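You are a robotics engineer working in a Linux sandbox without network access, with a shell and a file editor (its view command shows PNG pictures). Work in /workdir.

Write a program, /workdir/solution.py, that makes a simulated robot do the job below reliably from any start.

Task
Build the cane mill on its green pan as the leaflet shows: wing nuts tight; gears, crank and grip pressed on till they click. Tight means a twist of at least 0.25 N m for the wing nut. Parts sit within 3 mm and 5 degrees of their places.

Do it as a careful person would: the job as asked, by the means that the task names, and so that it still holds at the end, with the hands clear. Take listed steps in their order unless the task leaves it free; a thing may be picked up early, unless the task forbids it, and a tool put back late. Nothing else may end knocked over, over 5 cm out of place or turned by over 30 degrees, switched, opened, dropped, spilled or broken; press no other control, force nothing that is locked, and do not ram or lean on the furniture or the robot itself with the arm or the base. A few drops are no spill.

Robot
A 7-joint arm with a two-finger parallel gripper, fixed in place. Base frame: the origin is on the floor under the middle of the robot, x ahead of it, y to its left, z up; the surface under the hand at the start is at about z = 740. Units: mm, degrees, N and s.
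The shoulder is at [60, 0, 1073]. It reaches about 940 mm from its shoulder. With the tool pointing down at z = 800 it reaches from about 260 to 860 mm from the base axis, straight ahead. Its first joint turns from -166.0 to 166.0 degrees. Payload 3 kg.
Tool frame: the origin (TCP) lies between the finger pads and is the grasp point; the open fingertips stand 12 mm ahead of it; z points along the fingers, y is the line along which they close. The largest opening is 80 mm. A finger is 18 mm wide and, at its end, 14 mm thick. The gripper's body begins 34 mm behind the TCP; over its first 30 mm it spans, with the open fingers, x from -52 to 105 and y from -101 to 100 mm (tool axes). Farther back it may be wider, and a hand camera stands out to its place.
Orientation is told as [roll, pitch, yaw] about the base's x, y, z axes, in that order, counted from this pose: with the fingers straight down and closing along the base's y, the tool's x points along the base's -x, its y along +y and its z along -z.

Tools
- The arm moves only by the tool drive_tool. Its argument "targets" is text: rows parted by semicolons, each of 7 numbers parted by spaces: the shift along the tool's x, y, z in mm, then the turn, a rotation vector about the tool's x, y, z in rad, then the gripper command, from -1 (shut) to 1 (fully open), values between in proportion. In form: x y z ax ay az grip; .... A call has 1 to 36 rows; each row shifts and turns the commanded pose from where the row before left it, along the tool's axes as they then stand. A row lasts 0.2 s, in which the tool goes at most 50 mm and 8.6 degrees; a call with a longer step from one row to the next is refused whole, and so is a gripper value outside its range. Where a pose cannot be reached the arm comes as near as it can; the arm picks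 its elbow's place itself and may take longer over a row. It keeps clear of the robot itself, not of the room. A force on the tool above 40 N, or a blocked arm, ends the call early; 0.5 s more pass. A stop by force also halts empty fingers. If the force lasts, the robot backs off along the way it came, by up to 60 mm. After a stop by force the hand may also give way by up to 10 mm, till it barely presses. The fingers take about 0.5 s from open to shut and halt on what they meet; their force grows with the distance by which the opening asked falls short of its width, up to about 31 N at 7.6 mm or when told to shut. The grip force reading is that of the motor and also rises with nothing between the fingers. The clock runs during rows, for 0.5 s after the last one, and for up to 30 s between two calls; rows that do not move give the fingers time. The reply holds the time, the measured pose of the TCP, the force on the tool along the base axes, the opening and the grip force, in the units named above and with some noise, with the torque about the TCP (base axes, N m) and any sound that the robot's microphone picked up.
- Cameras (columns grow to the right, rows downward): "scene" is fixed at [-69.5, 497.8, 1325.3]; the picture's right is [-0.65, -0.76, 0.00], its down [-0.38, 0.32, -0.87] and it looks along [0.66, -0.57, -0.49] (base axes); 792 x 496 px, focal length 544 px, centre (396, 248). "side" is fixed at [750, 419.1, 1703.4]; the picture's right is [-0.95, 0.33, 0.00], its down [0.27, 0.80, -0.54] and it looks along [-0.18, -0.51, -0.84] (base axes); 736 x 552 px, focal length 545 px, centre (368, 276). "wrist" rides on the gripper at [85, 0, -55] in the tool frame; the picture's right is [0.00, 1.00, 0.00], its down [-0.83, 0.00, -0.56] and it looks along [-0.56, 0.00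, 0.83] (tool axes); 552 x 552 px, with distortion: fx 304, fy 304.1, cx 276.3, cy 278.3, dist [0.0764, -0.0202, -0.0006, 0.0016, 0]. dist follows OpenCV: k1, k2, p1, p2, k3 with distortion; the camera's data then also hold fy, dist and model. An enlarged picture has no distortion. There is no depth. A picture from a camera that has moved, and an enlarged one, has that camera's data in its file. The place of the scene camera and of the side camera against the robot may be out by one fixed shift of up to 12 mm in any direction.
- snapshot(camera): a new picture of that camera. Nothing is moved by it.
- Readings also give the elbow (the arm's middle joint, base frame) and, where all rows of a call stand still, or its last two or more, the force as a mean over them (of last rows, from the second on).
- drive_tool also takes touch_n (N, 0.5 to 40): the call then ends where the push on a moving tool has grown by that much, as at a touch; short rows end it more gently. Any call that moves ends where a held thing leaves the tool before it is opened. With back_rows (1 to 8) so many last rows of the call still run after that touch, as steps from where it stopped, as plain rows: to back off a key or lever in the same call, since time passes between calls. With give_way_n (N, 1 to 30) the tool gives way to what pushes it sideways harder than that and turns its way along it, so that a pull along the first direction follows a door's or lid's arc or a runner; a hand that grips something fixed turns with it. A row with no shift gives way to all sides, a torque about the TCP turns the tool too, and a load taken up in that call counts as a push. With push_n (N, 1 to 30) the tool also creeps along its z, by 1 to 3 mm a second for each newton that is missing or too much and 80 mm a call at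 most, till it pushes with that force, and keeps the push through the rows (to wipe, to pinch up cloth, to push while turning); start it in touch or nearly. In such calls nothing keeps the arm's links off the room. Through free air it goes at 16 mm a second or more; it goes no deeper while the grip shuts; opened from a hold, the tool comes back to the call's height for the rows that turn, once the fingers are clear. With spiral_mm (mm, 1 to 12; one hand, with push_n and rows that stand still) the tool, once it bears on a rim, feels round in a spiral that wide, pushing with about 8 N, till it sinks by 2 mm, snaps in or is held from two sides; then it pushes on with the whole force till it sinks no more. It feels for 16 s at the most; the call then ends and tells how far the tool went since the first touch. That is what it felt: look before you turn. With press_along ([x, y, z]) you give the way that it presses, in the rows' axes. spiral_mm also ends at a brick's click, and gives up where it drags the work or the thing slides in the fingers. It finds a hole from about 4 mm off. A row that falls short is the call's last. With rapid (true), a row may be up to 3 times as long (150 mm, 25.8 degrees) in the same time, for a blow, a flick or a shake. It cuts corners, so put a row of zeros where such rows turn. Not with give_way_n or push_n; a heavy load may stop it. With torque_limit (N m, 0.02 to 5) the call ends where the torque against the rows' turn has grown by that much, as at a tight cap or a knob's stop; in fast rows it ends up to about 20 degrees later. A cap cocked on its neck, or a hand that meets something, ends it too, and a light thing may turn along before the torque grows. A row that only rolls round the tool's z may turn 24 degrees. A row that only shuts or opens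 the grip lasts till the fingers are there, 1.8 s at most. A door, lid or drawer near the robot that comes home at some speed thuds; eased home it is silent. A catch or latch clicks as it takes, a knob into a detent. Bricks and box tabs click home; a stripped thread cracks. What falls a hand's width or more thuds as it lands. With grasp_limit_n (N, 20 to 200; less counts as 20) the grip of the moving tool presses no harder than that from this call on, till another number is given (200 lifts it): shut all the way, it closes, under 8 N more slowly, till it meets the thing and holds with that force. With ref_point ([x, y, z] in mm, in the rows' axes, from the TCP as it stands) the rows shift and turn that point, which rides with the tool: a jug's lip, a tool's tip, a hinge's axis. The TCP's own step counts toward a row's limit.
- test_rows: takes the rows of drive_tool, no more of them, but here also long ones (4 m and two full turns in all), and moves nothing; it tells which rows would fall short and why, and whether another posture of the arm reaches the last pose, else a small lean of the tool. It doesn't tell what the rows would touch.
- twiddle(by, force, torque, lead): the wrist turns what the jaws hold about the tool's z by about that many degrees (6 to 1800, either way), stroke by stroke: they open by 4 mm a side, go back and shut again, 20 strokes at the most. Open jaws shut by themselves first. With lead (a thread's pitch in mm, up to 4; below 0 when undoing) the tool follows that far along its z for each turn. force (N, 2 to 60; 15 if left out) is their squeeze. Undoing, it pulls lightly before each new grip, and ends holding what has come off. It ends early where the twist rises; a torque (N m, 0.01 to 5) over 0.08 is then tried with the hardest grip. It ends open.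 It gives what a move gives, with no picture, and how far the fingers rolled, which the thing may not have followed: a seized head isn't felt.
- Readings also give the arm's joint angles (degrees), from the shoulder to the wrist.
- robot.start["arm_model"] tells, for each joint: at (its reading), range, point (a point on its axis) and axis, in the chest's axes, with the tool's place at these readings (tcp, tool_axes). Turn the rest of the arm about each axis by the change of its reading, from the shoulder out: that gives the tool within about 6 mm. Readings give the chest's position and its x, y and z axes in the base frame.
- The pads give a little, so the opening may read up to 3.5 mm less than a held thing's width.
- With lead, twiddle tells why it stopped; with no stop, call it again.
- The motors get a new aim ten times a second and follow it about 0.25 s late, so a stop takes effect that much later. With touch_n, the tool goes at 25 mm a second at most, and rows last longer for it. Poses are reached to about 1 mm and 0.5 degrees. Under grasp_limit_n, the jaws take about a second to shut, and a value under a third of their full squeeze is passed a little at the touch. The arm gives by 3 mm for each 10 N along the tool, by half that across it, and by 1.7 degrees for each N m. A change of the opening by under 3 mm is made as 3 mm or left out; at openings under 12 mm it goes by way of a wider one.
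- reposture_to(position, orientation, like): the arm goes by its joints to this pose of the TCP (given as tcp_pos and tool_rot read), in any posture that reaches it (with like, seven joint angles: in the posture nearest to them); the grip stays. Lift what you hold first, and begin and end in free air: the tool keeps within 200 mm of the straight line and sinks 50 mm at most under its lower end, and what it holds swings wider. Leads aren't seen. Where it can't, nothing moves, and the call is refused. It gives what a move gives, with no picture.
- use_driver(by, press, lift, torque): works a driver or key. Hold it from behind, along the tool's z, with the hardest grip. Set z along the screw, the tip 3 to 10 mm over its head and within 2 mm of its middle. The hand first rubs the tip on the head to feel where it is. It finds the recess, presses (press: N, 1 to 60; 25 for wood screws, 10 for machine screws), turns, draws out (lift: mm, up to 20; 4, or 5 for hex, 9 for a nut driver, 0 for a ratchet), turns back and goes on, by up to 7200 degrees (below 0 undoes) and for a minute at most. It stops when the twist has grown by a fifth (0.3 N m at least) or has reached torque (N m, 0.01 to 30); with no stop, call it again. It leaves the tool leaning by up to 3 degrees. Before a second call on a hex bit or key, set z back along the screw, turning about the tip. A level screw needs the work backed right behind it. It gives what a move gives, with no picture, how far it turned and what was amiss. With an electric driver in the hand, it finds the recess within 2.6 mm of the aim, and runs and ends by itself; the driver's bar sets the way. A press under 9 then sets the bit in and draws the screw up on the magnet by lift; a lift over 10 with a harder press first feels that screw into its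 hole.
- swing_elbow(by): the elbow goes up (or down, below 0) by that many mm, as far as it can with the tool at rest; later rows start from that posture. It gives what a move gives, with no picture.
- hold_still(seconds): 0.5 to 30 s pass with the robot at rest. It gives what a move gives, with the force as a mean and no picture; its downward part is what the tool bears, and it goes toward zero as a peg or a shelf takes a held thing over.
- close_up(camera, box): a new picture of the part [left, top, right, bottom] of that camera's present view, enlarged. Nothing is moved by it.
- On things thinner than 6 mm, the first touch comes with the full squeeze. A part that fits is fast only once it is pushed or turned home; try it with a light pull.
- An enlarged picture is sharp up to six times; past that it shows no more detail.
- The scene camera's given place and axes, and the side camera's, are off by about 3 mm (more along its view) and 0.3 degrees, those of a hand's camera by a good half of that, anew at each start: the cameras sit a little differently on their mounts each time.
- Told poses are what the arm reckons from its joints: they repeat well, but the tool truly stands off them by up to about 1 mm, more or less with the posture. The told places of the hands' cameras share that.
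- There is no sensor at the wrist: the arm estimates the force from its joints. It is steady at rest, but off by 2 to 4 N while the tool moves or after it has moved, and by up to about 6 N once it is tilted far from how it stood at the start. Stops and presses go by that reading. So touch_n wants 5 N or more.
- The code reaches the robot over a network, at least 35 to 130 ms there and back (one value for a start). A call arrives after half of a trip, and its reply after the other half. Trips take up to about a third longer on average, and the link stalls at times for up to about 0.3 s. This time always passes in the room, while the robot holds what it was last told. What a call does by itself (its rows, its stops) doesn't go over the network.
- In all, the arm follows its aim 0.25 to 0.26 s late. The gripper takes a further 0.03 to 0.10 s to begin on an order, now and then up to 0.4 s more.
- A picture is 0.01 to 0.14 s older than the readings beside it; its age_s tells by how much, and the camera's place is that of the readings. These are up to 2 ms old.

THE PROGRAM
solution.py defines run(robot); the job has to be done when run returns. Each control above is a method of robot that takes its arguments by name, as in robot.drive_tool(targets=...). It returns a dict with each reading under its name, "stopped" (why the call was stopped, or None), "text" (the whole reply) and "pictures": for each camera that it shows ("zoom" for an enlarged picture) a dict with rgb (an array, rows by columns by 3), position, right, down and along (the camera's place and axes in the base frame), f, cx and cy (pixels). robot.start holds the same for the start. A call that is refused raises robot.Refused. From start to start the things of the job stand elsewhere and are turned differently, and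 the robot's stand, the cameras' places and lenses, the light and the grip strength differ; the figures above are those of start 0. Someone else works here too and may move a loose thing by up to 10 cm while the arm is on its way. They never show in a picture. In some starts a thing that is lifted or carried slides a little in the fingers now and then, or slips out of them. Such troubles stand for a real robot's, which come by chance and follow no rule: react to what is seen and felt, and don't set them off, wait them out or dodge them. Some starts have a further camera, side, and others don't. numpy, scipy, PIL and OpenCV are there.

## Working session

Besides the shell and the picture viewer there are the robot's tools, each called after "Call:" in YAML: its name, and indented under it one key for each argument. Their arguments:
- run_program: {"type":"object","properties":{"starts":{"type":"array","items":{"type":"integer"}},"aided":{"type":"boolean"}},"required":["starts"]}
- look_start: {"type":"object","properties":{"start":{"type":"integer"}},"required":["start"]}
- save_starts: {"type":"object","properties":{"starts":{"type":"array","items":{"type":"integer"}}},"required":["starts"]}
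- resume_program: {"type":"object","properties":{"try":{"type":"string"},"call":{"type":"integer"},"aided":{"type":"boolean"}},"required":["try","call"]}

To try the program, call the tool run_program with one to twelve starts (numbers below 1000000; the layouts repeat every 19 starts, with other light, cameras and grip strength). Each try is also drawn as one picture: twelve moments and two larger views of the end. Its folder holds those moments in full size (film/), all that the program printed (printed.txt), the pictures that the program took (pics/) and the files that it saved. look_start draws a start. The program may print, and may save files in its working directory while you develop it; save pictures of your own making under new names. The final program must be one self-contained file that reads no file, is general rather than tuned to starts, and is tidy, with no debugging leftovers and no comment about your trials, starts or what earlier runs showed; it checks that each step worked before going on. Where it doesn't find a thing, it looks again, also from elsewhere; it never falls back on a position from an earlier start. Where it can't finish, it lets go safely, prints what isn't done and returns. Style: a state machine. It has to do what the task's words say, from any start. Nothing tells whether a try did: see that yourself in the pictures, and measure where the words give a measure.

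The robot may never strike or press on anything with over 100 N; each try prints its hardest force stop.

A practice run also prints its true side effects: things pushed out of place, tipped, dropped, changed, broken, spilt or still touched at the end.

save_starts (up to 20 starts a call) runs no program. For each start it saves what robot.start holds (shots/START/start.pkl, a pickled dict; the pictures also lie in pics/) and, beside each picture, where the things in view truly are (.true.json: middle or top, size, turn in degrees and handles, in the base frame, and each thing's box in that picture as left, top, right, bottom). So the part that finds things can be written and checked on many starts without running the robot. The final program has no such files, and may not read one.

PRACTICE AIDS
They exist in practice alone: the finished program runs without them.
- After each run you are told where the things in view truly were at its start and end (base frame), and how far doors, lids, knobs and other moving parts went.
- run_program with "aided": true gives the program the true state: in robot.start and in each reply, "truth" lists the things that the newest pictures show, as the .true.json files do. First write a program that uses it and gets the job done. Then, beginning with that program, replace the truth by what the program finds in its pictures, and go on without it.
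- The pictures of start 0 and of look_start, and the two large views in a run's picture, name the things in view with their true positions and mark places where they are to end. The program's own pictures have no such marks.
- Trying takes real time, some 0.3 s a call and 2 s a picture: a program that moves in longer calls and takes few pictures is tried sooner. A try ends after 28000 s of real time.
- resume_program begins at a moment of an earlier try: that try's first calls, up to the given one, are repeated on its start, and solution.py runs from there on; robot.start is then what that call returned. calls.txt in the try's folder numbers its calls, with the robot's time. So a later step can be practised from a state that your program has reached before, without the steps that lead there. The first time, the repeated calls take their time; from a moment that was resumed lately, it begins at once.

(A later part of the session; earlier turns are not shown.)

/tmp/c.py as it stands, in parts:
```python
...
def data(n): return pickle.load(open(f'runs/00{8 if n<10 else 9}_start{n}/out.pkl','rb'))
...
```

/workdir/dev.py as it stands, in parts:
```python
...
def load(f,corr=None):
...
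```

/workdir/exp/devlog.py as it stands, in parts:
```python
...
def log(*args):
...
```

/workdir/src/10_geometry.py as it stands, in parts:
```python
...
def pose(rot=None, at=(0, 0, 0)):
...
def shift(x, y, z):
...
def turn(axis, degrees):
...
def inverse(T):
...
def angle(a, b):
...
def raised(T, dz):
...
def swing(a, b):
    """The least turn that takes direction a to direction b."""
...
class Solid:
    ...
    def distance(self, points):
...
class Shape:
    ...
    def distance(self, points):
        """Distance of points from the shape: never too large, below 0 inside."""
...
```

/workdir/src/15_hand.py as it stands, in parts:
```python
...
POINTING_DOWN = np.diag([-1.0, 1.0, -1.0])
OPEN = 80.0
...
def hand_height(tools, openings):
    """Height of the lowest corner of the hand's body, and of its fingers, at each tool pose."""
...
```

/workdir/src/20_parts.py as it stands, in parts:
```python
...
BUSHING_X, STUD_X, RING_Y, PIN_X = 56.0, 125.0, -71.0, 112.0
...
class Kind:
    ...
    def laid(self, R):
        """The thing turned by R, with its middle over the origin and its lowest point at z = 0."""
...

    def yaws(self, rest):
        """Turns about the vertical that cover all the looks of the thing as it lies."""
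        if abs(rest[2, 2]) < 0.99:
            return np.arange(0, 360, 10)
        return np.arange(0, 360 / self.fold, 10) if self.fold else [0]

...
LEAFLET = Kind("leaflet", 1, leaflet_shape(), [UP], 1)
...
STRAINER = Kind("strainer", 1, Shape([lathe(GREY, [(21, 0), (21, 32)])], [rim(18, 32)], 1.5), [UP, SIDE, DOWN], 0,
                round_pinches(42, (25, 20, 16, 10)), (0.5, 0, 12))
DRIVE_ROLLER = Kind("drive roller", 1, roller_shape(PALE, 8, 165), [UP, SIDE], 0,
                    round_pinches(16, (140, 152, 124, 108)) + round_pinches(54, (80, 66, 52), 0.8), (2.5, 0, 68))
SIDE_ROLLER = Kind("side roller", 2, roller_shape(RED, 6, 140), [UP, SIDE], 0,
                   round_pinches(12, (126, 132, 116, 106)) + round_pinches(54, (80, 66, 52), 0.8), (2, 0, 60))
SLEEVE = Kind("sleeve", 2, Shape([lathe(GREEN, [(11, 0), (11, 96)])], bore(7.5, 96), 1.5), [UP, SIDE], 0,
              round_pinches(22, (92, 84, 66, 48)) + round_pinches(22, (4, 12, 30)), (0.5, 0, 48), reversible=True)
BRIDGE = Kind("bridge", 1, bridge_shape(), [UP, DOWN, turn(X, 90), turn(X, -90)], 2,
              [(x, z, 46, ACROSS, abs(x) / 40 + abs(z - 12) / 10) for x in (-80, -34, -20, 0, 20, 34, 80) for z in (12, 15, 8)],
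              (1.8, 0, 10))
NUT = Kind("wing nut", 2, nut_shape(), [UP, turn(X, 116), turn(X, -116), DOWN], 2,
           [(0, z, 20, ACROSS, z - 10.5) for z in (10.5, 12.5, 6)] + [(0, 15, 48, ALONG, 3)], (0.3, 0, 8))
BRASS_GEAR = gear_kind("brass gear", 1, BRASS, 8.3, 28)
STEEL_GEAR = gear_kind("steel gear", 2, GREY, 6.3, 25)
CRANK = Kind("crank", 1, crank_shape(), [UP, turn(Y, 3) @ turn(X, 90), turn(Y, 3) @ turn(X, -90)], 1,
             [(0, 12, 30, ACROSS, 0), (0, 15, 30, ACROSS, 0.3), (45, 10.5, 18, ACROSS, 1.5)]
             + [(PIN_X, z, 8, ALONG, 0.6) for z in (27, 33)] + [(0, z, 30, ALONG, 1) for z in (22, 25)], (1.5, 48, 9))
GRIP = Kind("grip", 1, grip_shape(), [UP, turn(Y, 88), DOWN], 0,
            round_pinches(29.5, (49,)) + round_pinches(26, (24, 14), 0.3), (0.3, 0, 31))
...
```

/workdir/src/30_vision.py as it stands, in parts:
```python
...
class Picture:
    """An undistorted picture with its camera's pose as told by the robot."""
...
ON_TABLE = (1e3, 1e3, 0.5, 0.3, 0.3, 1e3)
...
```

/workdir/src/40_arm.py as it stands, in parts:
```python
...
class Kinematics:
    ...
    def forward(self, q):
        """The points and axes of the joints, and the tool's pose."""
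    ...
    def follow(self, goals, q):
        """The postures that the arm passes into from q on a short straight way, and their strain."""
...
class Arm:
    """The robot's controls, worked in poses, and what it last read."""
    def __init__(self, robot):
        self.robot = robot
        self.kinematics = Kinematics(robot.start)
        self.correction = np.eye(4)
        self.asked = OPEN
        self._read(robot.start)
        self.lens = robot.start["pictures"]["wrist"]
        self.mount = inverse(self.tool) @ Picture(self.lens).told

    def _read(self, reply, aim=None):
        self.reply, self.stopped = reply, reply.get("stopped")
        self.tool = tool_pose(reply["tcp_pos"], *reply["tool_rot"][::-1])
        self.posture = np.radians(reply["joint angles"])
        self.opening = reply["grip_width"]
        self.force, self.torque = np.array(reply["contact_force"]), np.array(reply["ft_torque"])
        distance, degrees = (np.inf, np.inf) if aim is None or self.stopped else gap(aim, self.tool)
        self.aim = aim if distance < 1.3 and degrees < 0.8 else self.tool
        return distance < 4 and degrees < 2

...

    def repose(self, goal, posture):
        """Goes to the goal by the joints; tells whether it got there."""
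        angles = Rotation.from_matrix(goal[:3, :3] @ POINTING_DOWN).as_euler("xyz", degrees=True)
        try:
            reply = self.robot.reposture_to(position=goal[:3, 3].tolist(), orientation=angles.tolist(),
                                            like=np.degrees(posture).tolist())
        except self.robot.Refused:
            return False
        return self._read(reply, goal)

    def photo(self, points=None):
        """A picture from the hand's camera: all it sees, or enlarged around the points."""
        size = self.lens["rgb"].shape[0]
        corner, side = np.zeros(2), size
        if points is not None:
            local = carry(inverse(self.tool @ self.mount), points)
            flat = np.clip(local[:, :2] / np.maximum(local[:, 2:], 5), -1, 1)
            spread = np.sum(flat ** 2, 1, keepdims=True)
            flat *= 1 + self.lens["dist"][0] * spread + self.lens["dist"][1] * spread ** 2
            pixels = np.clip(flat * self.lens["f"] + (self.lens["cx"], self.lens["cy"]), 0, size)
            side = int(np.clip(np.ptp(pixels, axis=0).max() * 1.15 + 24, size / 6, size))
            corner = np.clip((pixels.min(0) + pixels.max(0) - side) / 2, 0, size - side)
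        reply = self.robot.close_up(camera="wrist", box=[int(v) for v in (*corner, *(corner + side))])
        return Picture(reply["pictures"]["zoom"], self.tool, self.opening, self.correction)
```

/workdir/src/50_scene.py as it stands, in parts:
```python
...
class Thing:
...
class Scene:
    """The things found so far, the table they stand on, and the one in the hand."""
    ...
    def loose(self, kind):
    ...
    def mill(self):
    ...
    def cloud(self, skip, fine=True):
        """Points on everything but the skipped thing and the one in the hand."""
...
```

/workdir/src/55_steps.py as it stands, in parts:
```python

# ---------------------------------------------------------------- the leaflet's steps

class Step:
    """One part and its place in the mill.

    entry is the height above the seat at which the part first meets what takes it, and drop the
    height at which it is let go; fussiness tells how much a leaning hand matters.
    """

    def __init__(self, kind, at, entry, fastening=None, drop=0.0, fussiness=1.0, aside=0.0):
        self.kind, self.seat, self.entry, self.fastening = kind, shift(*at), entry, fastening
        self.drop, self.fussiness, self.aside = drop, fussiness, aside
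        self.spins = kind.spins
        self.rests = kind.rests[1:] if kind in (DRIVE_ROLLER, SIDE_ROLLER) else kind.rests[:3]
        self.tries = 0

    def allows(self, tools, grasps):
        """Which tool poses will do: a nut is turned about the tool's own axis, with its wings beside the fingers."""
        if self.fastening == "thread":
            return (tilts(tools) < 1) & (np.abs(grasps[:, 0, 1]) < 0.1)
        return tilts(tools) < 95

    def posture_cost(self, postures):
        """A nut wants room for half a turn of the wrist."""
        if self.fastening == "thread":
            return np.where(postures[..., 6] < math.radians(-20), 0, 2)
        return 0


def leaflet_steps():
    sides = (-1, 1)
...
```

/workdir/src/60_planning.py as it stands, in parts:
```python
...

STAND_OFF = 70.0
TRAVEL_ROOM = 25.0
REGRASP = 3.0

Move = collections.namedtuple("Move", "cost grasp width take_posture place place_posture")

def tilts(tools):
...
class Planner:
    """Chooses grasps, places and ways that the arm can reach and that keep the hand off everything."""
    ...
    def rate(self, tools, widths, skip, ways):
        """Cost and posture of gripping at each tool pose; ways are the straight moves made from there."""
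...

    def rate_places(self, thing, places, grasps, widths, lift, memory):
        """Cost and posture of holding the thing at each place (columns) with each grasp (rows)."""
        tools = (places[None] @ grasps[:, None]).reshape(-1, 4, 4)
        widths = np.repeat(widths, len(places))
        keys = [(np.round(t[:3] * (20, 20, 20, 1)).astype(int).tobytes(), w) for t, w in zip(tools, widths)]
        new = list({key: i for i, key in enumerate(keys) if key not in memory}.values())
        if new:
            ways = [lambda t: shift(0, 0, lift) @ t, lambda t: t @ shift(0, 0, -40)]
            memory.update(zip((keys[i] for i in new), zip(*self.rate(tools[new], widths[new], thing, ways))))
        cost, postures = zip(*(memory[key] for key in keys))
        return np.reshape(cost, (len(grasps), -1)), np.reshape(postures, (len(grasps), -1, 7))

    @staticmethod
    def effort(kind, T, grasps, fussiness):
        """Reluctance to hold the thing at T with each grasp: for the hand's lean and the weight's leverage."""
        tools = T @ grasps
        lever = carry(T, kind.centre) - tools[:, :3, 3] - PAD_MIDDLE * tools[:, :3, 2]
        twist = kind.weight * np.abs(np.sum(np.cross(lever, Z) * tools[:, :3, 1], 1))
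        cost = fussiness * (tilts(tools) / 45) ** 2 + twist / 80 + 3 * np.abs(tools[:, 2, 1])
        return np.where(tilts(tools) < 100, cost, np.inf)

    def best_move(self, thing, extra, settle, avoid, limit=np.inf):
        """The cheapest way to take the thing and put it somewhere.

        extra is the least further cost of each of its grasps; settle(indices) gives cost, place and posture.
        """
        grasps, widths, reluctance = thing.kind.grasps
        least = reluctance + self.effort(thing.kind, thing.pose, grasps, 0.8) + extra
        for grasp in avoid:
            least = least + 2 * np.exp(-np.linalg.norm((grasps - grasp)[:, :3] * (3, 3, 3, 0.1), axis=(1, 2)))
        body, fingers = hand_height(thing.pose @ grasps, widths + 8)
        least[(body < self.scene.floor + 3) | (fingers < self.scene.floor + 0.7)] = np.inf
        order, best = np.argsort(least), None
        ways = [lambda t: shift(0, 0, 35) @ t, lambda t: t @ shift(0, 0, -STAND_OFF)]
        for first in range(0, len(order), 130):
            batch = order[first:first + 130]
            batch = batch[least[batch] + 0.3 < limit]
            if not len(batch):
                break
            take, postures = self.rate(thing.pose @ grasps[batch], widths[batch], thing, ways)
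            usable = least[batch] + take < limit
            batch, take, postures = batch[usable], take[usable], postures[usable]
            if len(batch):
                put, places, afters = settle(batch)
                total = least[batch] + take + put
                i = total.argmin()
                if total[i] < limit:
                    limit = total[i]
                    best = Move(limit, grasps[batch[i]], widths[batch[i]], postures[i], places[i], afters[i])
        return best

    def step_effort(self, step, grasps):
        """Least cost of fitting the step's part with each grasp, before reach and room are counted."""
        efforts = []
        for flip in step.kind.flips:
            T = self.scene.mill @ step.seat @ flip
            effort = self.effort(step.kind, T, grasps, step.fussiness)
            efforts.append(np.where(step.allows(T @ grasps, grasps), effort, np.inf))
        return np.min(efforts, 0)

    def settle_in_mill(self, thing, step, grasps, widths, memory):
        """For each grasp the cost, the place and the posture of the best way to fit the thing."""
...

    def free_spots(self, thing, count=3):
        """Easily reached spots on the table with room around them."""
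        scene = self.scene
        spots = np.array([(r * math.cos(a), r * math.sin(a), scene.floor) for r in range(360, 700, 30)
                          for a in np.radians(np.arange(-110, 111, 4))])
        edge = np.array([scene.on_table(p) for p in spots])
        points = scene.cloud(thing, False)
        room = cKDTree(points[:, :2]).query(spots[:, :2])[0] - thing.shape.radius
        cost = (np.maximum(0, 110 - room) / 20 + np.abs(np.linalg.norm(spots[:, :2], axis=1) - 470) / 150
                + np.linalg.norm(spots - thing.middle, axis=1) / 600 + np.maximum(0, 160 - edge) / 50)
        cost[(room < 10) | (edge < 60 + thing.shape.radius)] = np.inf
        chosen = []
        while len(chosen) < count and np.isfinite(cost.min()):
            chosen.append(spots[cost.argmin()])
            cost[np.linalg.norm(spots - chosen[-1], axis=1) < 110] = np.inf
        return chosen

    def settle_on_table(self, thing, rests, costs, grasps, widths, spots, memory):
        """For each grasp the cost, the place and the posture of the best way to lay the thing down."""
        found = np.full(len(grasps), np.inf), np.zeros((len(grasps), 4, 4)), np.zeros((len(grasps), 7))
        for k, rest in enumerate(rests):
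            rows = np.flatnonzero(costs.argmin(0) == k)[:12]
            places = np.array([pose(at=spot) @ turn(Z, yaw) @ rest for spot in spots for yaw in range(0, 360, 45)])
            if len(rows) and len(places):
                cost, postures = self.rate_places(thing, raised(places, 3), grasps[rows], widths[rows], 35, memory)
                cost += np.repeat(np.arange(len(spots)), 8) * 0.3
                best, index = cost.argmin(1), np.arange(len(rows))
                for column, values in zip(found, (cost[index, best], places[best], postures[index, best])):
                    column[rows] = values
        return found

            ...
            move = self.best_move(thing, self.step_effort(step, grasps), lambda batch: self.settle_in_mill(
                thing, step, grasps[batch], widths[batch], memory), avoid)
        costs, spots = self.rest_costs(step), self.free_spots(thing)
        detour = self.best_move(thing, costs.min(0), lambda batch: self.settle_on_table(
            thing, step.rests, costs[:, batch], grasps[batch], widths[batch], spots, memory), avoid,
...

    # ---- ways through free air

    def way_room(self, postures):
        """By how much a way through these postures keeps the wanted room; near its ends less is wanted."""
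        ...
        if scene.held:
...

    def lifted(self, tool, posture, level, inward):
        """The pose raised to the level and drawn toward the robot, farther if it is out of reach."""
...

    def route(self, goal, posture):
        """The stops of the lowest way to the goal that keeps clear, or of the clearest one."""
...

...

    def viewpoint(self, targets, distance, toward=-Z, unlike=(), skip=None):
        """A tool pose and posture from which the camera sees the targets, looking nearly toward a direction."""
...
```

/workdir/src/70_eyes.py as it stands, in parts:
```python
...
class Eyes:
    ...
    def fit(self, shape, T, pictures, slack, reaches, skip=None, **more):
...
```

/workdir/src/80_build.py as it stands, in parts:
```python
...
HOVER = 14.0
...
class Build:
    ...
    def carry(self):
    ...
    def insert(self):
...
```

```bash
cd /workdir && python3 - <<'E'
s=open('src/20_parts.py').read()
s=s.replace('''    def yaws(self, rest):''','''    def landings(self, rest):
        """The poses from which the thing, once let go, settles into this rest, each with its lean."""
        found = [(rest, 0)]
        for axis in (X, -X, Y, -Y):
            leaning = [self.laid(turn(axis, lean) @ rest) for lean in range(0, 91, 15)]
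            rising = np.diff([carry(T, self.centre)[2] for T in leaning]) > 0.15
            found += [(leaning[k], 15 * k) for k in range(1, 6) if rising[:k + 1].all()]
        return found

    def yaws(self, rest):''')
open('src/20_parts.py','w').write(s)

open('src/55_steps.py','w').write('''

# ---------------------------------------------------------------- the leaflet's steps

class Step:
    """One part and its place in the mill.

    entry is the height above the seat at which the part first meets what takes it, stop the height to which
    it slides freely, and drop the height at which it is let go. fussiness tells how much a leaning hand matters.
    A part that is pressed on has a shoulder: the opening and the height at which the fingertips bear on it.
    """

    def __init__(self, kind, at, entry, stop=0.0, drop=0.0, aside=0.0, fussiness=1.0, shoulder=None):
        self.kind, self.seat, self.entry, self.stop, self.drop = kind, shift(*at), entry, stop, drop
        self.aside, self.fussiness, self.shoulder = aside, fussiness, shoulder
        self.rests = kind.rests[1:] if kind in (DRIVE_ROLLER, SIDE_ROLLER) else kind.rests[:3]
        self.tries = self.detours = 0
        self.thing = None


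def leaflet_steps():
    sides = (-1, 1)
    return ([Step(STRAINER, (0, RING_Y, 30), 12), Step(DRIVE_ROLLER, (0, 0, 42.3), 12)]
            + [Step(SIDE_ROLLER, (side * BUSHING_X, 0, 42.3), 12, aside=side * 8) for side in sides]
            + [Step(SLEEVE, (side * STUD_X, 0, 40), 136, drop=10) for side in sides]
            + [Step(BRIDGE, (0, 0, 136), 72, fussiness=2)]
            + [Step(NUT, (side * STUD_X, 0, 155.7), 20, stop=8.5) for side in sides]
            + [Step(BRASS_GEAR, (0, 0, 157.2), 50, stop=2, fussiness=3, shoulder=(31, 10))]
            + [Step(STEEL_GEAR, (side * BUSHING_X, 0, 157.2), 25, stop=2, fussiness=3, shoulder=(31, 10)) for side in sides]
            + [Step(CRANK, (0, 0, 185.8), 22, stop=2, fussiness=3, shoulder=(18, 22)),
               Step(GRIP, (PIN_X, 0, 197.6), 30, stop=2, fussiness=3, shoulder=(0, 58))])
''')

s=open('src/60_planning.py').read()
s=s.replace('"cost grasp width take_posture place place_posture")','"cost grasp width posture")')
a=s.index('    def best_move'); b=s.index('    def free_spots')
s=s[:a]+'''    def best_move(self, thing, extra, settle, avoid, limit=np.inf):
        """The cheapest grasp by which the thing can be taken and put somewhere.

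        extra is the least further cost of each of its grasps; settle(grasps, widths) gives the cost of reach and room.
        """
        grasps, widths, reluctance = thing.kind.grasps
        least = reluctance + self.effort(thing.kind, thing.pose, grasps, 0.8) + extra
        for grasp in avoid:
            least = least + 3 * np.exp(-np.linalg.norm((grasps - grasp)[:, :3] * (2, 2, 2, 0.1), axis=(1, 2)))
        body, fingers = hand_height(thing.pose @ grasps, widths + 8)
        least[(body < self.scene.floor + 3) | (fingers < self.scene.floor + 0.7)] = np.inf
        order, best = np.argsort(least), None
        ways = [lambda t: shift(0, 0, LIFT) @ t, lambda t: t @ shift(0, 0, -STAND_OFF)]
        for first in range(0, len(order), 130):
            batch = order[first:first + 130]
            batch = batch[least[batch] + 0.3 < limit]
            if not len(batch):
                break
            take, postures = self.rate(thing.pose @ grasps[batch], widths[batch], thing, ways)
            usable = np.argsort(least[batch] + take)[:min(30, np.sum(least[batch] + take < limit))]
            batch, take, postures = batch[usable], take[usable], postures[usable]
            if len(batch):
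                total = least[batch] - extra[batch] + take + settle(grasps[batch], widths[batch])[0]
                i = total.argmin()
                if total[i] < limit:
                    limit = total[i]
                    best = Move(limit, grasps[batch[i]], widths[batch[i]], postures[i])
        return best

    def fitting_effort(self, step, grasps):
        """Cost of fitting the step's part with each grasp, for each way up, before reach and room are counted."""
        return np.array([self.effort(step.kind, self.scene.mill @ step.seat @ flip, grasps, step.fussiness)
                         for flip in step.kind.flips])

    def settle_in_mill(self, thing, step, grasps, widths, memory):
        """For each grasp the cost, the place and the posture of the best way to fit the thing."""
        kind, rows = step.kind, np.arange(len(grasps))
        spins = np.array(kind.spins)
        efforts = self.fitting_effort(step, grasps)
        places = self.scene.mill @ step.seat @ spins @ np.array(kind.flips)[efforts.argmin(0), None]
        cost, postures = self.rate_places(thing, raised(places, step.drop) @ grasps[:, None], widths,
                                          step.entry - step.drop + HOVER, memory)
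        best = cost.argmin(1)
        return cost[rows, best] + efforts.min(0), places[rows, best], postures[rows, best]

    def table_effort(self, kind, T, grasps, widths):
        """Cost of holding the thing at T, just over a bare table, with each grasp."""
        body, fingers = hand_height(T @ grasps, widths + 8)
        return np.where((body > 1) & (fingers > 0.7), self.effort(kind, T, grasps, 0.8), np.inf)

    def stages(self, step):
        """The poses in which the step's part can be let go on the table, and the cost still to come from each."""
        kind = step.kind
        grasps, widths, reluctance = kind.grasps
        rests, landings, leans = zip(*[(i, *landing) for i, rest in enumerate(step.rests) for landing in kind.landings(rest)])
        take = np.array([self.table_effort(kind, rest, grasps, widths) for rest in step.rests]) + reluctance
        put = np.array([self.table_effort(kind, raised(T, 2), grasps, widths) for T in landings])
        onward = self.fitting_effort(step, grasps).min(0)
        for _ in range(4):
            to_come = (take + onward).min(1)[list(rests)] + REGRASP + np.array(leans) / 40
            onward = np.minimum(onward, (put + to_come[:, None]).min(0))
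        return np.array(landings), np.minimum(to_come, 50) + step.detours

'''+s[b:]
a=s.index('    def rate_places'); b=s.index('    @staticmethod')
s=s[:a]+'''    def rate_places(self, thing, tools, widths, lift, memory):
        """Cost and posture of letting go at each tool pose; the rows go with the widths."""
        shape = tools.shape[:2]
        tools, widths = tools.reshape(-1, 4, 4), np.repeat(widths, shape[1])
        keys = [(np.round(t[:3] * (20, 20, 20, 1)).astype(int).tobytes(), w) for t, w in zip(tools, widths)]
        new = list({key: i for i, key in enumerate(keys) if key not in memory}.values())
        if new:
            ways = [lambda t: shift(0, 0, lift) @ t, lambda t: t @ shift(0, 0, -BACK_OFF)]
            memory.update(zip((keys[i] for i in new), zip(*self.rate(tools[new], widths[new], thing, ways))))
        cost, postures = zip(*(memory[key] for key in keys))
        return np.reshape(cost, shape), np.reshape(postures, (*shape, 7))

'''+s[b:]
a=s.index('    def settle_on_table'); b=s.index('    # ---- ways through')
s=s[:a]+'''    def staging_effort(self, kind, stages, grasps, widths):
        return np.array([self.table_effort(kind, raised(T, 2), grasps, widths) + to_come for T, to_come in zip(*stages)])

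    def settle_on_table(self, thing, stages, spots, grasps, widths, memory):
        """For each grasp the cost, the place and the posture of the best way to lay the thing down."""
        efforts, rows = self.staging_effort(thing.kind, stages, grasps, widths), np.arange(len(grasps))
        turns = np.array([pose(at=spot) @ turn(Z, yaw) for spot in spots for yaw in range(0, 360, 45)])
        places = turns @ stages[0][efforts.argmin(0), None]
        cost, postures = self.rate_places(thing, raised(places, 3) @ grasps[:, None], widths, LIFT, memory)
        cost += np.repeat(np.arange(len(spots)), 8) * 0.3
        best = cost.argmin(1)
        return cost[rows, best] + efforts.min(0), places[rows, best], postures[rows, best]

    def transfer(self, thing, step, avoid):
        """The best next move for the thing, and whether it ends in the mill rather than on the table."""
        grasps, widths, _ = thing.kind.grasps
        memory, stages, spots = {}, self.stages(step), self.free_spots(thing)
        move = self.best_move(thing, self.fitting_effort(step, grasps).min(0),
                              lambda *holds: self.settle_in_mill(thing, step, *holds, memory), avoid)
        detour = self.best_move(thing, self.staging_effort(thing.kind, stages, grasps, widths).min(0),
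                                lambda *holds: self.settle_on_table(thing, stages, spots, *holds, memory), avoid,
                                move.cost if move else np.inf)
        return (detour, False) if detour else (move, True)

    def destination(self, step, in_mill):
        """The place and posture for the thing as it sits in the hand: in the mill, or else on the table."""
        thing = self.scene.held
        holds = inverse(self.scene.in_hand)[None], np.array([self.arm.opening])
        if in_mill:
            cost, places, postures = self.settle_in_mill(thing, step, *holds, {})
        else:
            cost, places, postures = self.settle_on_table(thing, self.stages(step), self.free_spots(thing), *holds, {})
        return (places[0], postures[0]) if np.isfinite(cost[0]) else None

'''+s[b:]
s=s.replace('''        chosen = []
        while len(chosen) < count and np.isfinite(cost.min()):
            chosen.append(spots[cost.argmin()])
            cost[np.linalg.norm(spots - chosen[-1], axis=1) < 110] = np.inf
        return chosen''','''        chosen = []
        for _ in range(count):
            chosen.append(spots[cost.argmin()])
            cost[np.linalg.norm(spots - chosen[-1], axis=1) < 110] += 50
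        return chosen''').replace("cost[(room < 10) | (edge < 60 + thing.shape.radius)] = np.inf","cost[(room < 10) | (edge < 60 + thing.shape.radius)] += 100")
s=s.replace("STAND_OFF = 70.0\n","STAND_OFF = 70.0\nBACK_OFF = 45.0\nLIFT = 35.0\nHOVER = 22.0\n")
a=s.index('    def route(self'); b=s.index('    def viewpoint')
s=s[:a]+'''    def low_ways(self, goal, posture):
        """Ways that keep a carried thing close over the table, and raise it only beside the goal."""
        here = self.arm.tool, self.arm.posture
        offsets = np.array([carry(turn(Z, a), (r, 0, 0)) for r in (110, 160, 210, 270) for a in range(0, 360, 20)])
        feet = goal[:3, 3] + offsets
        cost = (np.linalg.norm((feet - here[0][:3, 3])[:, :2], axis=1) + 2.5 * np.linalg.norm(offsets, axis=1)
                + 3 * np.maximum(0, np.abs(np.linalg.norm(feet[:, :2], axis=1) - 480) - 90))
        tops = np.array([pose(at=offset) @ goal for offset in offsets[np.argsort(cost)[:36]]])
        top_postures, strain = self.kinematics.follow(tops, np.tile(posture, (len(tops), 1)))
        for level in here[0][2, 3] + np.array([0, 30, 70]):
            if level < goal[2, 3] - 60:
                lows = raised(tops, level - goal[2, 3])
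                low_postures, low_strain = self.kinematics.follow(lows, top_postures)
                clear = np.isfinite(strain + low_strain) & (self.passing_room(lows, low_postures) > TRAVEL_ROOM)
                start = self.lifted(*here, level, 0) if level > here[0][2, 3] else []
                for i in np.flatnonzero(clear)[:8:3]:
                    yield start + [(lows[i], low_postures[i]), (tops[i], top_postures[i]), (goal, posture)]

    def high_ways(self, goal, posture):
        """Ways that rise, cross over and come down, the lowest first."""
        here = self.arm.tool, self.arm.posture
        low, high = sorted((here[0][2, 3], goal[2, 3]))
        top = max(high, self.scene.floor + 200)
        for level, inward in [(low, 0), (low + 50, 0), (high, 0), (high + 50, 0), (top + 50, 0), (top + 110, 0),
                              (top + 110, 120), (top + 190, 0), (top + 260, 120)]:
            yield [stop for end in (here, (goal, posture)) if level > end[0][2, 3] + 10 or inward
                   for stop in self.lifted(*end, level, inward)] + [(goal, posture)]

    def route(self, goal, posture):
        """The stops of the lowest way to the goal that keeps clear, or of the clearest one."""
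        tried = []
        for stops in itertools.chain(self.low_ways(goal, posture) if self.scene.held else (), self.high_ways(goal, posture)):
            margin = self.way_room([self.arm.posture] + [q for _, q in stops])
            if margin >= 0:
                return stops
            tried.append((margin, stops))
        log("  no clear route", max(t[0] for t in tried))
        return max(tried, key=lambda way: way[0])[1]

    def travel(self, goal, near):
        """Moves through free air to the goal, in a posture near the given one; tells whether it got there."""
        posture = self.kinematics.follow(goal, near[None])[0][0]
        return all(self.arm.repose(*stop) for stop in self.route(goal, posture))

'''+s[b:]
a=s.index('    def way_room'); b=s.index('    def lifted')
s=s[:a]+'''    def passing_room(self, tools, postures):
        """Clearance of the arm, the hand and what it holds, at each tool pose."""
        scene = self.scene
        room = np.minimum(*self.room(tools, postures, np.full(len(tools), self.arm.opening), 0, None))
        if scene.held:
            shape, points = scene.held.shape, scene.cloud(None)
            for i, T in enumerate(tools @ scene.in_hand):
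                near = points[np.linalg.norm(points - carry(T, shape.middle), axis=1) < shape.radius + 30]
                room[i] = min(room[i], shape.distance(carry(inverse(T), near)).min(initial=30),
                              carry(T, shape.corners)[:, 2].min() - scene.floor)
        return room

    def way_room(self, postures):
        """By how much a way through these postures keeps the wanted room; near its ends less is wanted."""
        track = [postures[0][None]]
        for a, b in zip(postures[:-1], postures[1:]):
            count = int(np.abs((b - a) * (800, 700, 500, 500, 300, 300, 130)).sum() / 22) + 2
            track.append(a + np.linspace(0, 1, count)[1:, None] * (b - a))
        track = np.vstack(track)
        tools = self.kinematics.forward(track)[2]
        room, wanted = self.passing_room(tools, track), np.full(len(tools), TRAVEL_ROOM)
        for end in (0, -1):
            away = np.linalg.norm(tools[:, :3, 3] - tools[end, :3, 3], axis=1)
            wanted = np.minimum(wanted, room[end] - 0.25 * abs(room[end]) - 1 + 0.12 * away)
        return (room - wanted).min()

'''+s[b:]
s=s.replace("TRAVEL_ROOM = 25.0","TRAVEL_ROOM = 22.0")
open('src/60_planning.py','w').write(s)

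s=open('src/40_arm.py').read()
a=s.index('    def repose(self'); b=s.index('    def photo(self')
s=s[:a]+'''    def repose(self, goal, posture, splits=2):
        """Goes to the goal by the joints, by way of the middle posture if need be; tells whether it got there."""
        angles = Rotation.from_matrix(goal[:3, :3] @ POINTING_DOWN).as_euler("xyz", degrees=True)
        try:
            reply = self.robot.reposture_to(position=goal[:3, 3].tolist(), orientation=angles.tolist(),
                                            like=np.degrees(posture).tolist())
        except self.robot.Refused:
            middle = (self.posture + posture) / 2
            halves = (self.kinematics.forward(middle[None])[2][0], middle), (goal, posture)
            return splits > 0 and all(self.repose(*half, splits - 1) for half in halves)
        return self._read(reply, goal)

'''+s[b:]
s=s.replace("        self.asked = OPEN\n","        self.asked, self.sounds = OPEN, \"\"\n")
s=s.replace('''        self.opening = reply["grip_width"]
''','''        self.opening = reply["grip_width"]
        self.sounds += f" {reply.get('heard', '')}"
''')
open('src/40_arm.py','w').write(s)
E
cat > /tmp/mk.py <<'E'
# scenes for offline planning: surveyed scene where there is one, parts replaced by truth fits
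import sys; sys.path.insert(0,'/tmp'); from c import *
BASES={0:(632,-100),1:(582,50),2:(582,0),3:(632,100),4:(632,100),6:(632,50),7:(582,0),8:(582,0),9:(582,0),10:(682,0),11:(732,-50),12:(632,-50),13:(582,100),14:(632,-100),15:(582,-100),16:(482,482),17:(582,0),18:(582,-200)}
LEAF={0:(883,-43,-83),1:(828,-72,-79),2:(800,15,-90),3:(864,35,-92),4:(864,80,-90),6:(864,107,-103),7:(827,6,-91),8:(782,-47,-91),9:(836,26,-94),10:(909,-42,-83),11:(960,-40,-90),12:(857,20,-91),13:(817,67,-88),14:(864,-75,-96),15:(820,-100,-90),16:(640,640,-45),17:(815,-78,-80),18:(820,-200,-90)}
out={}
for n in STARTS:
    truth,pics=data(n); things=[('base',shift(*BASES[n],740)@turn(Z,-45 if n==16 else -90)),('leaflet',shift(*LEAF[n][:2],740)@turn(Z,LEAF[n][2]))]
    for t in truth:
        if t['name'] not in NAMES: continue
        k=NAMES[t['name']]; c=t['centre']
        if t['tilt']<45: T=pose(at=c)@turn(Z,t['yaw'])@pose(at=-k.shape.middle)
        else:
            p=[Picture(z) for tag,z,tool,tt in pics if tag=='zoom' and tt['centre']==c]
            rests=k.rests[1:3] if k is CRANK else k.rests[1:2]
            T=max((fit(k.shape,shift(c[0],c[1],740)@turn(Z,t['yaw']+y)@R,p,ON_TABLE,(5,3)) for R in rests for y in (0,90,180,270)),key=lambda a:a[1])[0] if p else None
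        if T is not None: things.append((k.name,T))
    out[n]=things
pickle.dump(out,open('/workdir/tmp/scenes.pkl','wb'))
E
python3 /tmp/mk.py
cat > /tmp/plan.py <<'E'
import sys; sys.path.insert(0,'/tmp'); from c import *
class R: pass
S=pickle.load(open('/workdir/tmp/scenes.pkl','rb')); KIND['leaflet']=LEAFLET
def world(n):
    robot=R(); robot.start=pickle.load(open(f'shots/{n}/start.pkl','rb'))
    arm=Arm(robot); sc=Scene(); sc.floor=740; pl=Planner(arm,sc)
    sc.table=carry(turn(Z,45 if n==16 else 0),[(220,-760,0),(1100,-760,0),(1100,760,0),(220,760,0)])[:,None,:2].astype(np.float32)
    sc.things=[Thing(KIND[k],T) for k,T in S[n]]
    return arm,sc,pl
def do(arm,sc,pl,step,routes=False):
    s=''
    for k in range(5):
        op=[(*pl.transfer(th,step,[]),th) for th in sc.loose(step.kind)]; op=[o for o in op if o[0]]
        if not op: return s+'NOMOVE%d'%len(sc.loose(step.kind))
        m,inm,th=min(op,key=lambda o:o[0].cost)
        sc.held,sc.in_hand,arm.opening=th,inverse(m.grasp),m.width
        d=pl.destination(step,inm)
        if d is None: sc.held=None; return s+'NODEST'
        place,q=d
        s+='%.1f(%d,%d,w%d)'%(m.cost,*tilts(np.array([th.pose,place])@m.grasp).round(),m.width)
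        if routes:
            arm.tool=raised(th.pose@m.grasp,LIFT); arm.posture=arm.kinematics.follow(arm.tool,m.posture[None])[0][0]
            g=raised(place,(step.entry if inm else 0)+HOVER)@m.grasp
            r=pl.route(g,arm.kinematics.follow(g,q[None])[0][0]); s+=str([int(t[2,3]-arm.tool[2,3]) for t,_ in r])
        sc.held=None
        if inm: th.pose=place; th.fitted=True; return s
        step.detours+=1
        rest=min(step.rests,key=lambda r:angle(r[2,:3],place[2,:3]) if any(angle(l[2,:3],place[2,:3])<1 for l,_ in step.kind.landings(r)) else 999)
        th.pose=pose(at=[*carry(place,th.shape.middle)[:2],740])@step.kind.laid(swing(place[:3,:3]@rest[2,:3],Z)@place); s+='>'
    return s+'LOOP'
if __name__=='__main__':
  for n in map(int,sys.argv[1:]):
    arm,sc,pl=world(n); t=time.time(); out=[]
    for step in leaflet_steps():
        r=do(arm,sc,pl,step,n==0)
        if n==0 or '>' in r or 'NO' in r or float(r.split('(')[0])>3.5: out.append(step.kind.name+' '+r)
    print(n,'; '.join(out),'%.0fs'%(time.time()-t),flush=True)
E
(OMP_NUM_THREADS=1 python3 /tmp/plan.py 0 1 2 3 4 6 7 8 9 > /tmp/p1 2>&1 & OMP_NUM_THREADS=1 python3 /tmp/plan.py 10 11 12 13 14 15 16 17 18 > /tmp/p2 2>&1; wait); cat /tmp/p1 /tmp/p2
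```

```text
  no clear route -2.53
0 strainer 0.3(8,8,w42)[187, 187, 21]; drive roller 0.0(0,0,w16)[83, 83, 33]; side roller 0.0(0,0,w12)[33]; side roller 0.1(8,8,w12)[226, 226, 33]; sleeve 1.3(0,0,w22)[0, 147, 147]; sleeve 1.3(0,0,w22)[197, 197, 147]; bridge 4.0(15,15,w46)[237, 237, 187]; wing nut 1.1(0,0,w20)[0, 154, 154]; wing nut 1.2(0,0,w20)[30, 30, 154, 154]; brass gear 1.0(0,0,w26)[30, 30, 186, 186]; steel gear 0.0(0,0,w26)[211, 211, 161]; steel gear 0.8(15,15,w26)[0, 161, 161]; crank 7.2(15,30,w30)[-8]>0.7(0,0,w8)[0, 186, 186]; grip 5.9(36,53,w26)[70, 70, 206, 206] 25s
1 bridge 3.3(0,0,w46)>4.3(0,0,w46)>5.3(0,0,w46)>6.3(0,0,w46)>6.6(15,15,w46); wing nut 6.1(38,38,w20); crank 6.5(45,45,w30); grip NOMOVE1 9s
2 side roller 7.6(7,8,w54)>5.4(40,53,w12); bridge 3.5(0,0,w46)>4.3(0,0,w46)>5.3(0,0,w46)>6.3(0,0,w46)>6.8(8,8,w46); wing nut 4.0(8,8,w20); crank 7.6(8,38,w30)>0.6(0,0,w8); grip 10.9(32,32,w26)>7.1(35,53,w26) 13s
3 bridge 3.3(0,0,w46)>4.3(0,0,w46)>5.3(0,0,w46)>6.3(0,0,w46)>6.8(8,8,w46); crank 9.3(8,52,w30)>0.6(0,0,w8); grip 6.0(36,53,w26) 10s
4 bridge 3.3(0,0,w46)>4.3(0,0,w46)>5.3(0,0,w46)>6.3(0,0,w46)>6.7(8,8,w46); wing nut 5.7(15,15,w20)>1.1(8,8,w20); wing nut NOMOVE1; grip 5.9(36,53,w26) 10s
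6 bridge 4.5(15,15,w46); crank 8.6(8,38,w30)>0.6(0,0,w8); grip 6.0(36,53,w26) 7s
7 bridge 3.4(8,8,w46)>4.3(0,0,w46)>5.3(0,0,w46)>6.3(0,0,w46)>6.7(8,8,w46); wing nut 3.9(15,15,w20); crank 7.1(8,38,w30)>0.7(0,0,w8); grip 5.9(35,53,w26) 11s
8 bridge 3.3(0,0,w46)>4.3(0,0,w46)>5.3(0,0,w46)>6.3(0,0,w46)>6.7(8,8,w46); crank 7.1(30,30,w30)>0.6(0,0,w8); grip 7.2(28,60,w26) 10s
9 side roller 8.4(15,15,w54)>4.1(45,45,w12); bridge 3.3(0,0,w46)>4.3(0,0,w46)>5.3(0,0,w46)>6.3(0,0,w46)>6.7(15,15,w46); crank NOMOVE1; grip 8.9(2,2,w26)>7.0(35,53,w26) 12s
10 side roller NOMOVE1; bridge 3.6(8,8,w46)>4.2(23,23,w46); wing nut NOMOVE1; steel gear 6.0(45,45,w26); crank 7.5(30,30,w30)>0.7(7,8,w8); grip NOMOVE1 18s
11 bridge NOMOVE1; crank NOMOVE1; grip 5.9(35,53,w26) 8s
12 side roller NOMOVE1; bridge 3.3(0,0,w46)>3.8(23,23,w46); brass gear 3.6(30,30,w26); crank 7.4(15,30,w30)>0.6(0,0,w8); grip 9.1(10,9,w26)>6.9(35,53,w26) 11s
13 side roller 7.9(15,15,w54)>4.6(37,53,w12); bridge 3.3(0,0,w46)>4.3(0,0,w46)>5.3(0,0,w46)>6.3(0,0,w46)>6.7(8,8,w46); crank 6.8(45,45,w30); grip 8.9(2,2,w26)>6.6(35,53,w26) 12s
14 drive roller 4.5(45,45,w16); side roller 7.1(18,83,w12); bridge 4.4(15,15,w46); wing nut 5.5(30,30,w20); crank 7.7(3,45,w30)>0.7(0,0,w8); grip NOMOVE1 8s
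15 bridge 3.6(8,8,w46)>4.3(0,0,w46)>3.7(15,15,w46); wing nut NOMOVE1; crank 7.9(30,30,w30)>0.6(0,0,w8); grip 6.5(35,53,w26) 9s
16 bridge 3.9(0,0,w46)>4.3(0,0,w46)>5.3(0,0,w46)>6.3(0,0,w46)>6.8(8,8,w46); crank NOMOVE1; grip 6.1(35,53,w26) 10s
17 side roller 7.0(22,75,w12); side roller NOMOVE1; bridge 3.5(8,8,w46)>3.7(23,23,w46); crank 7.4(15,30,w30)>0.6(0,0,w8); grip 9.4(17,17,w26)>7.1(35,53,w26) 11s
18 side roller 6.5(0,90,w12); bridge 5.2(0,0,w46); crank 8.2(15,30,w30)>0.6(0,0,w8); grip 5.8(36,53,w26) 9s
```

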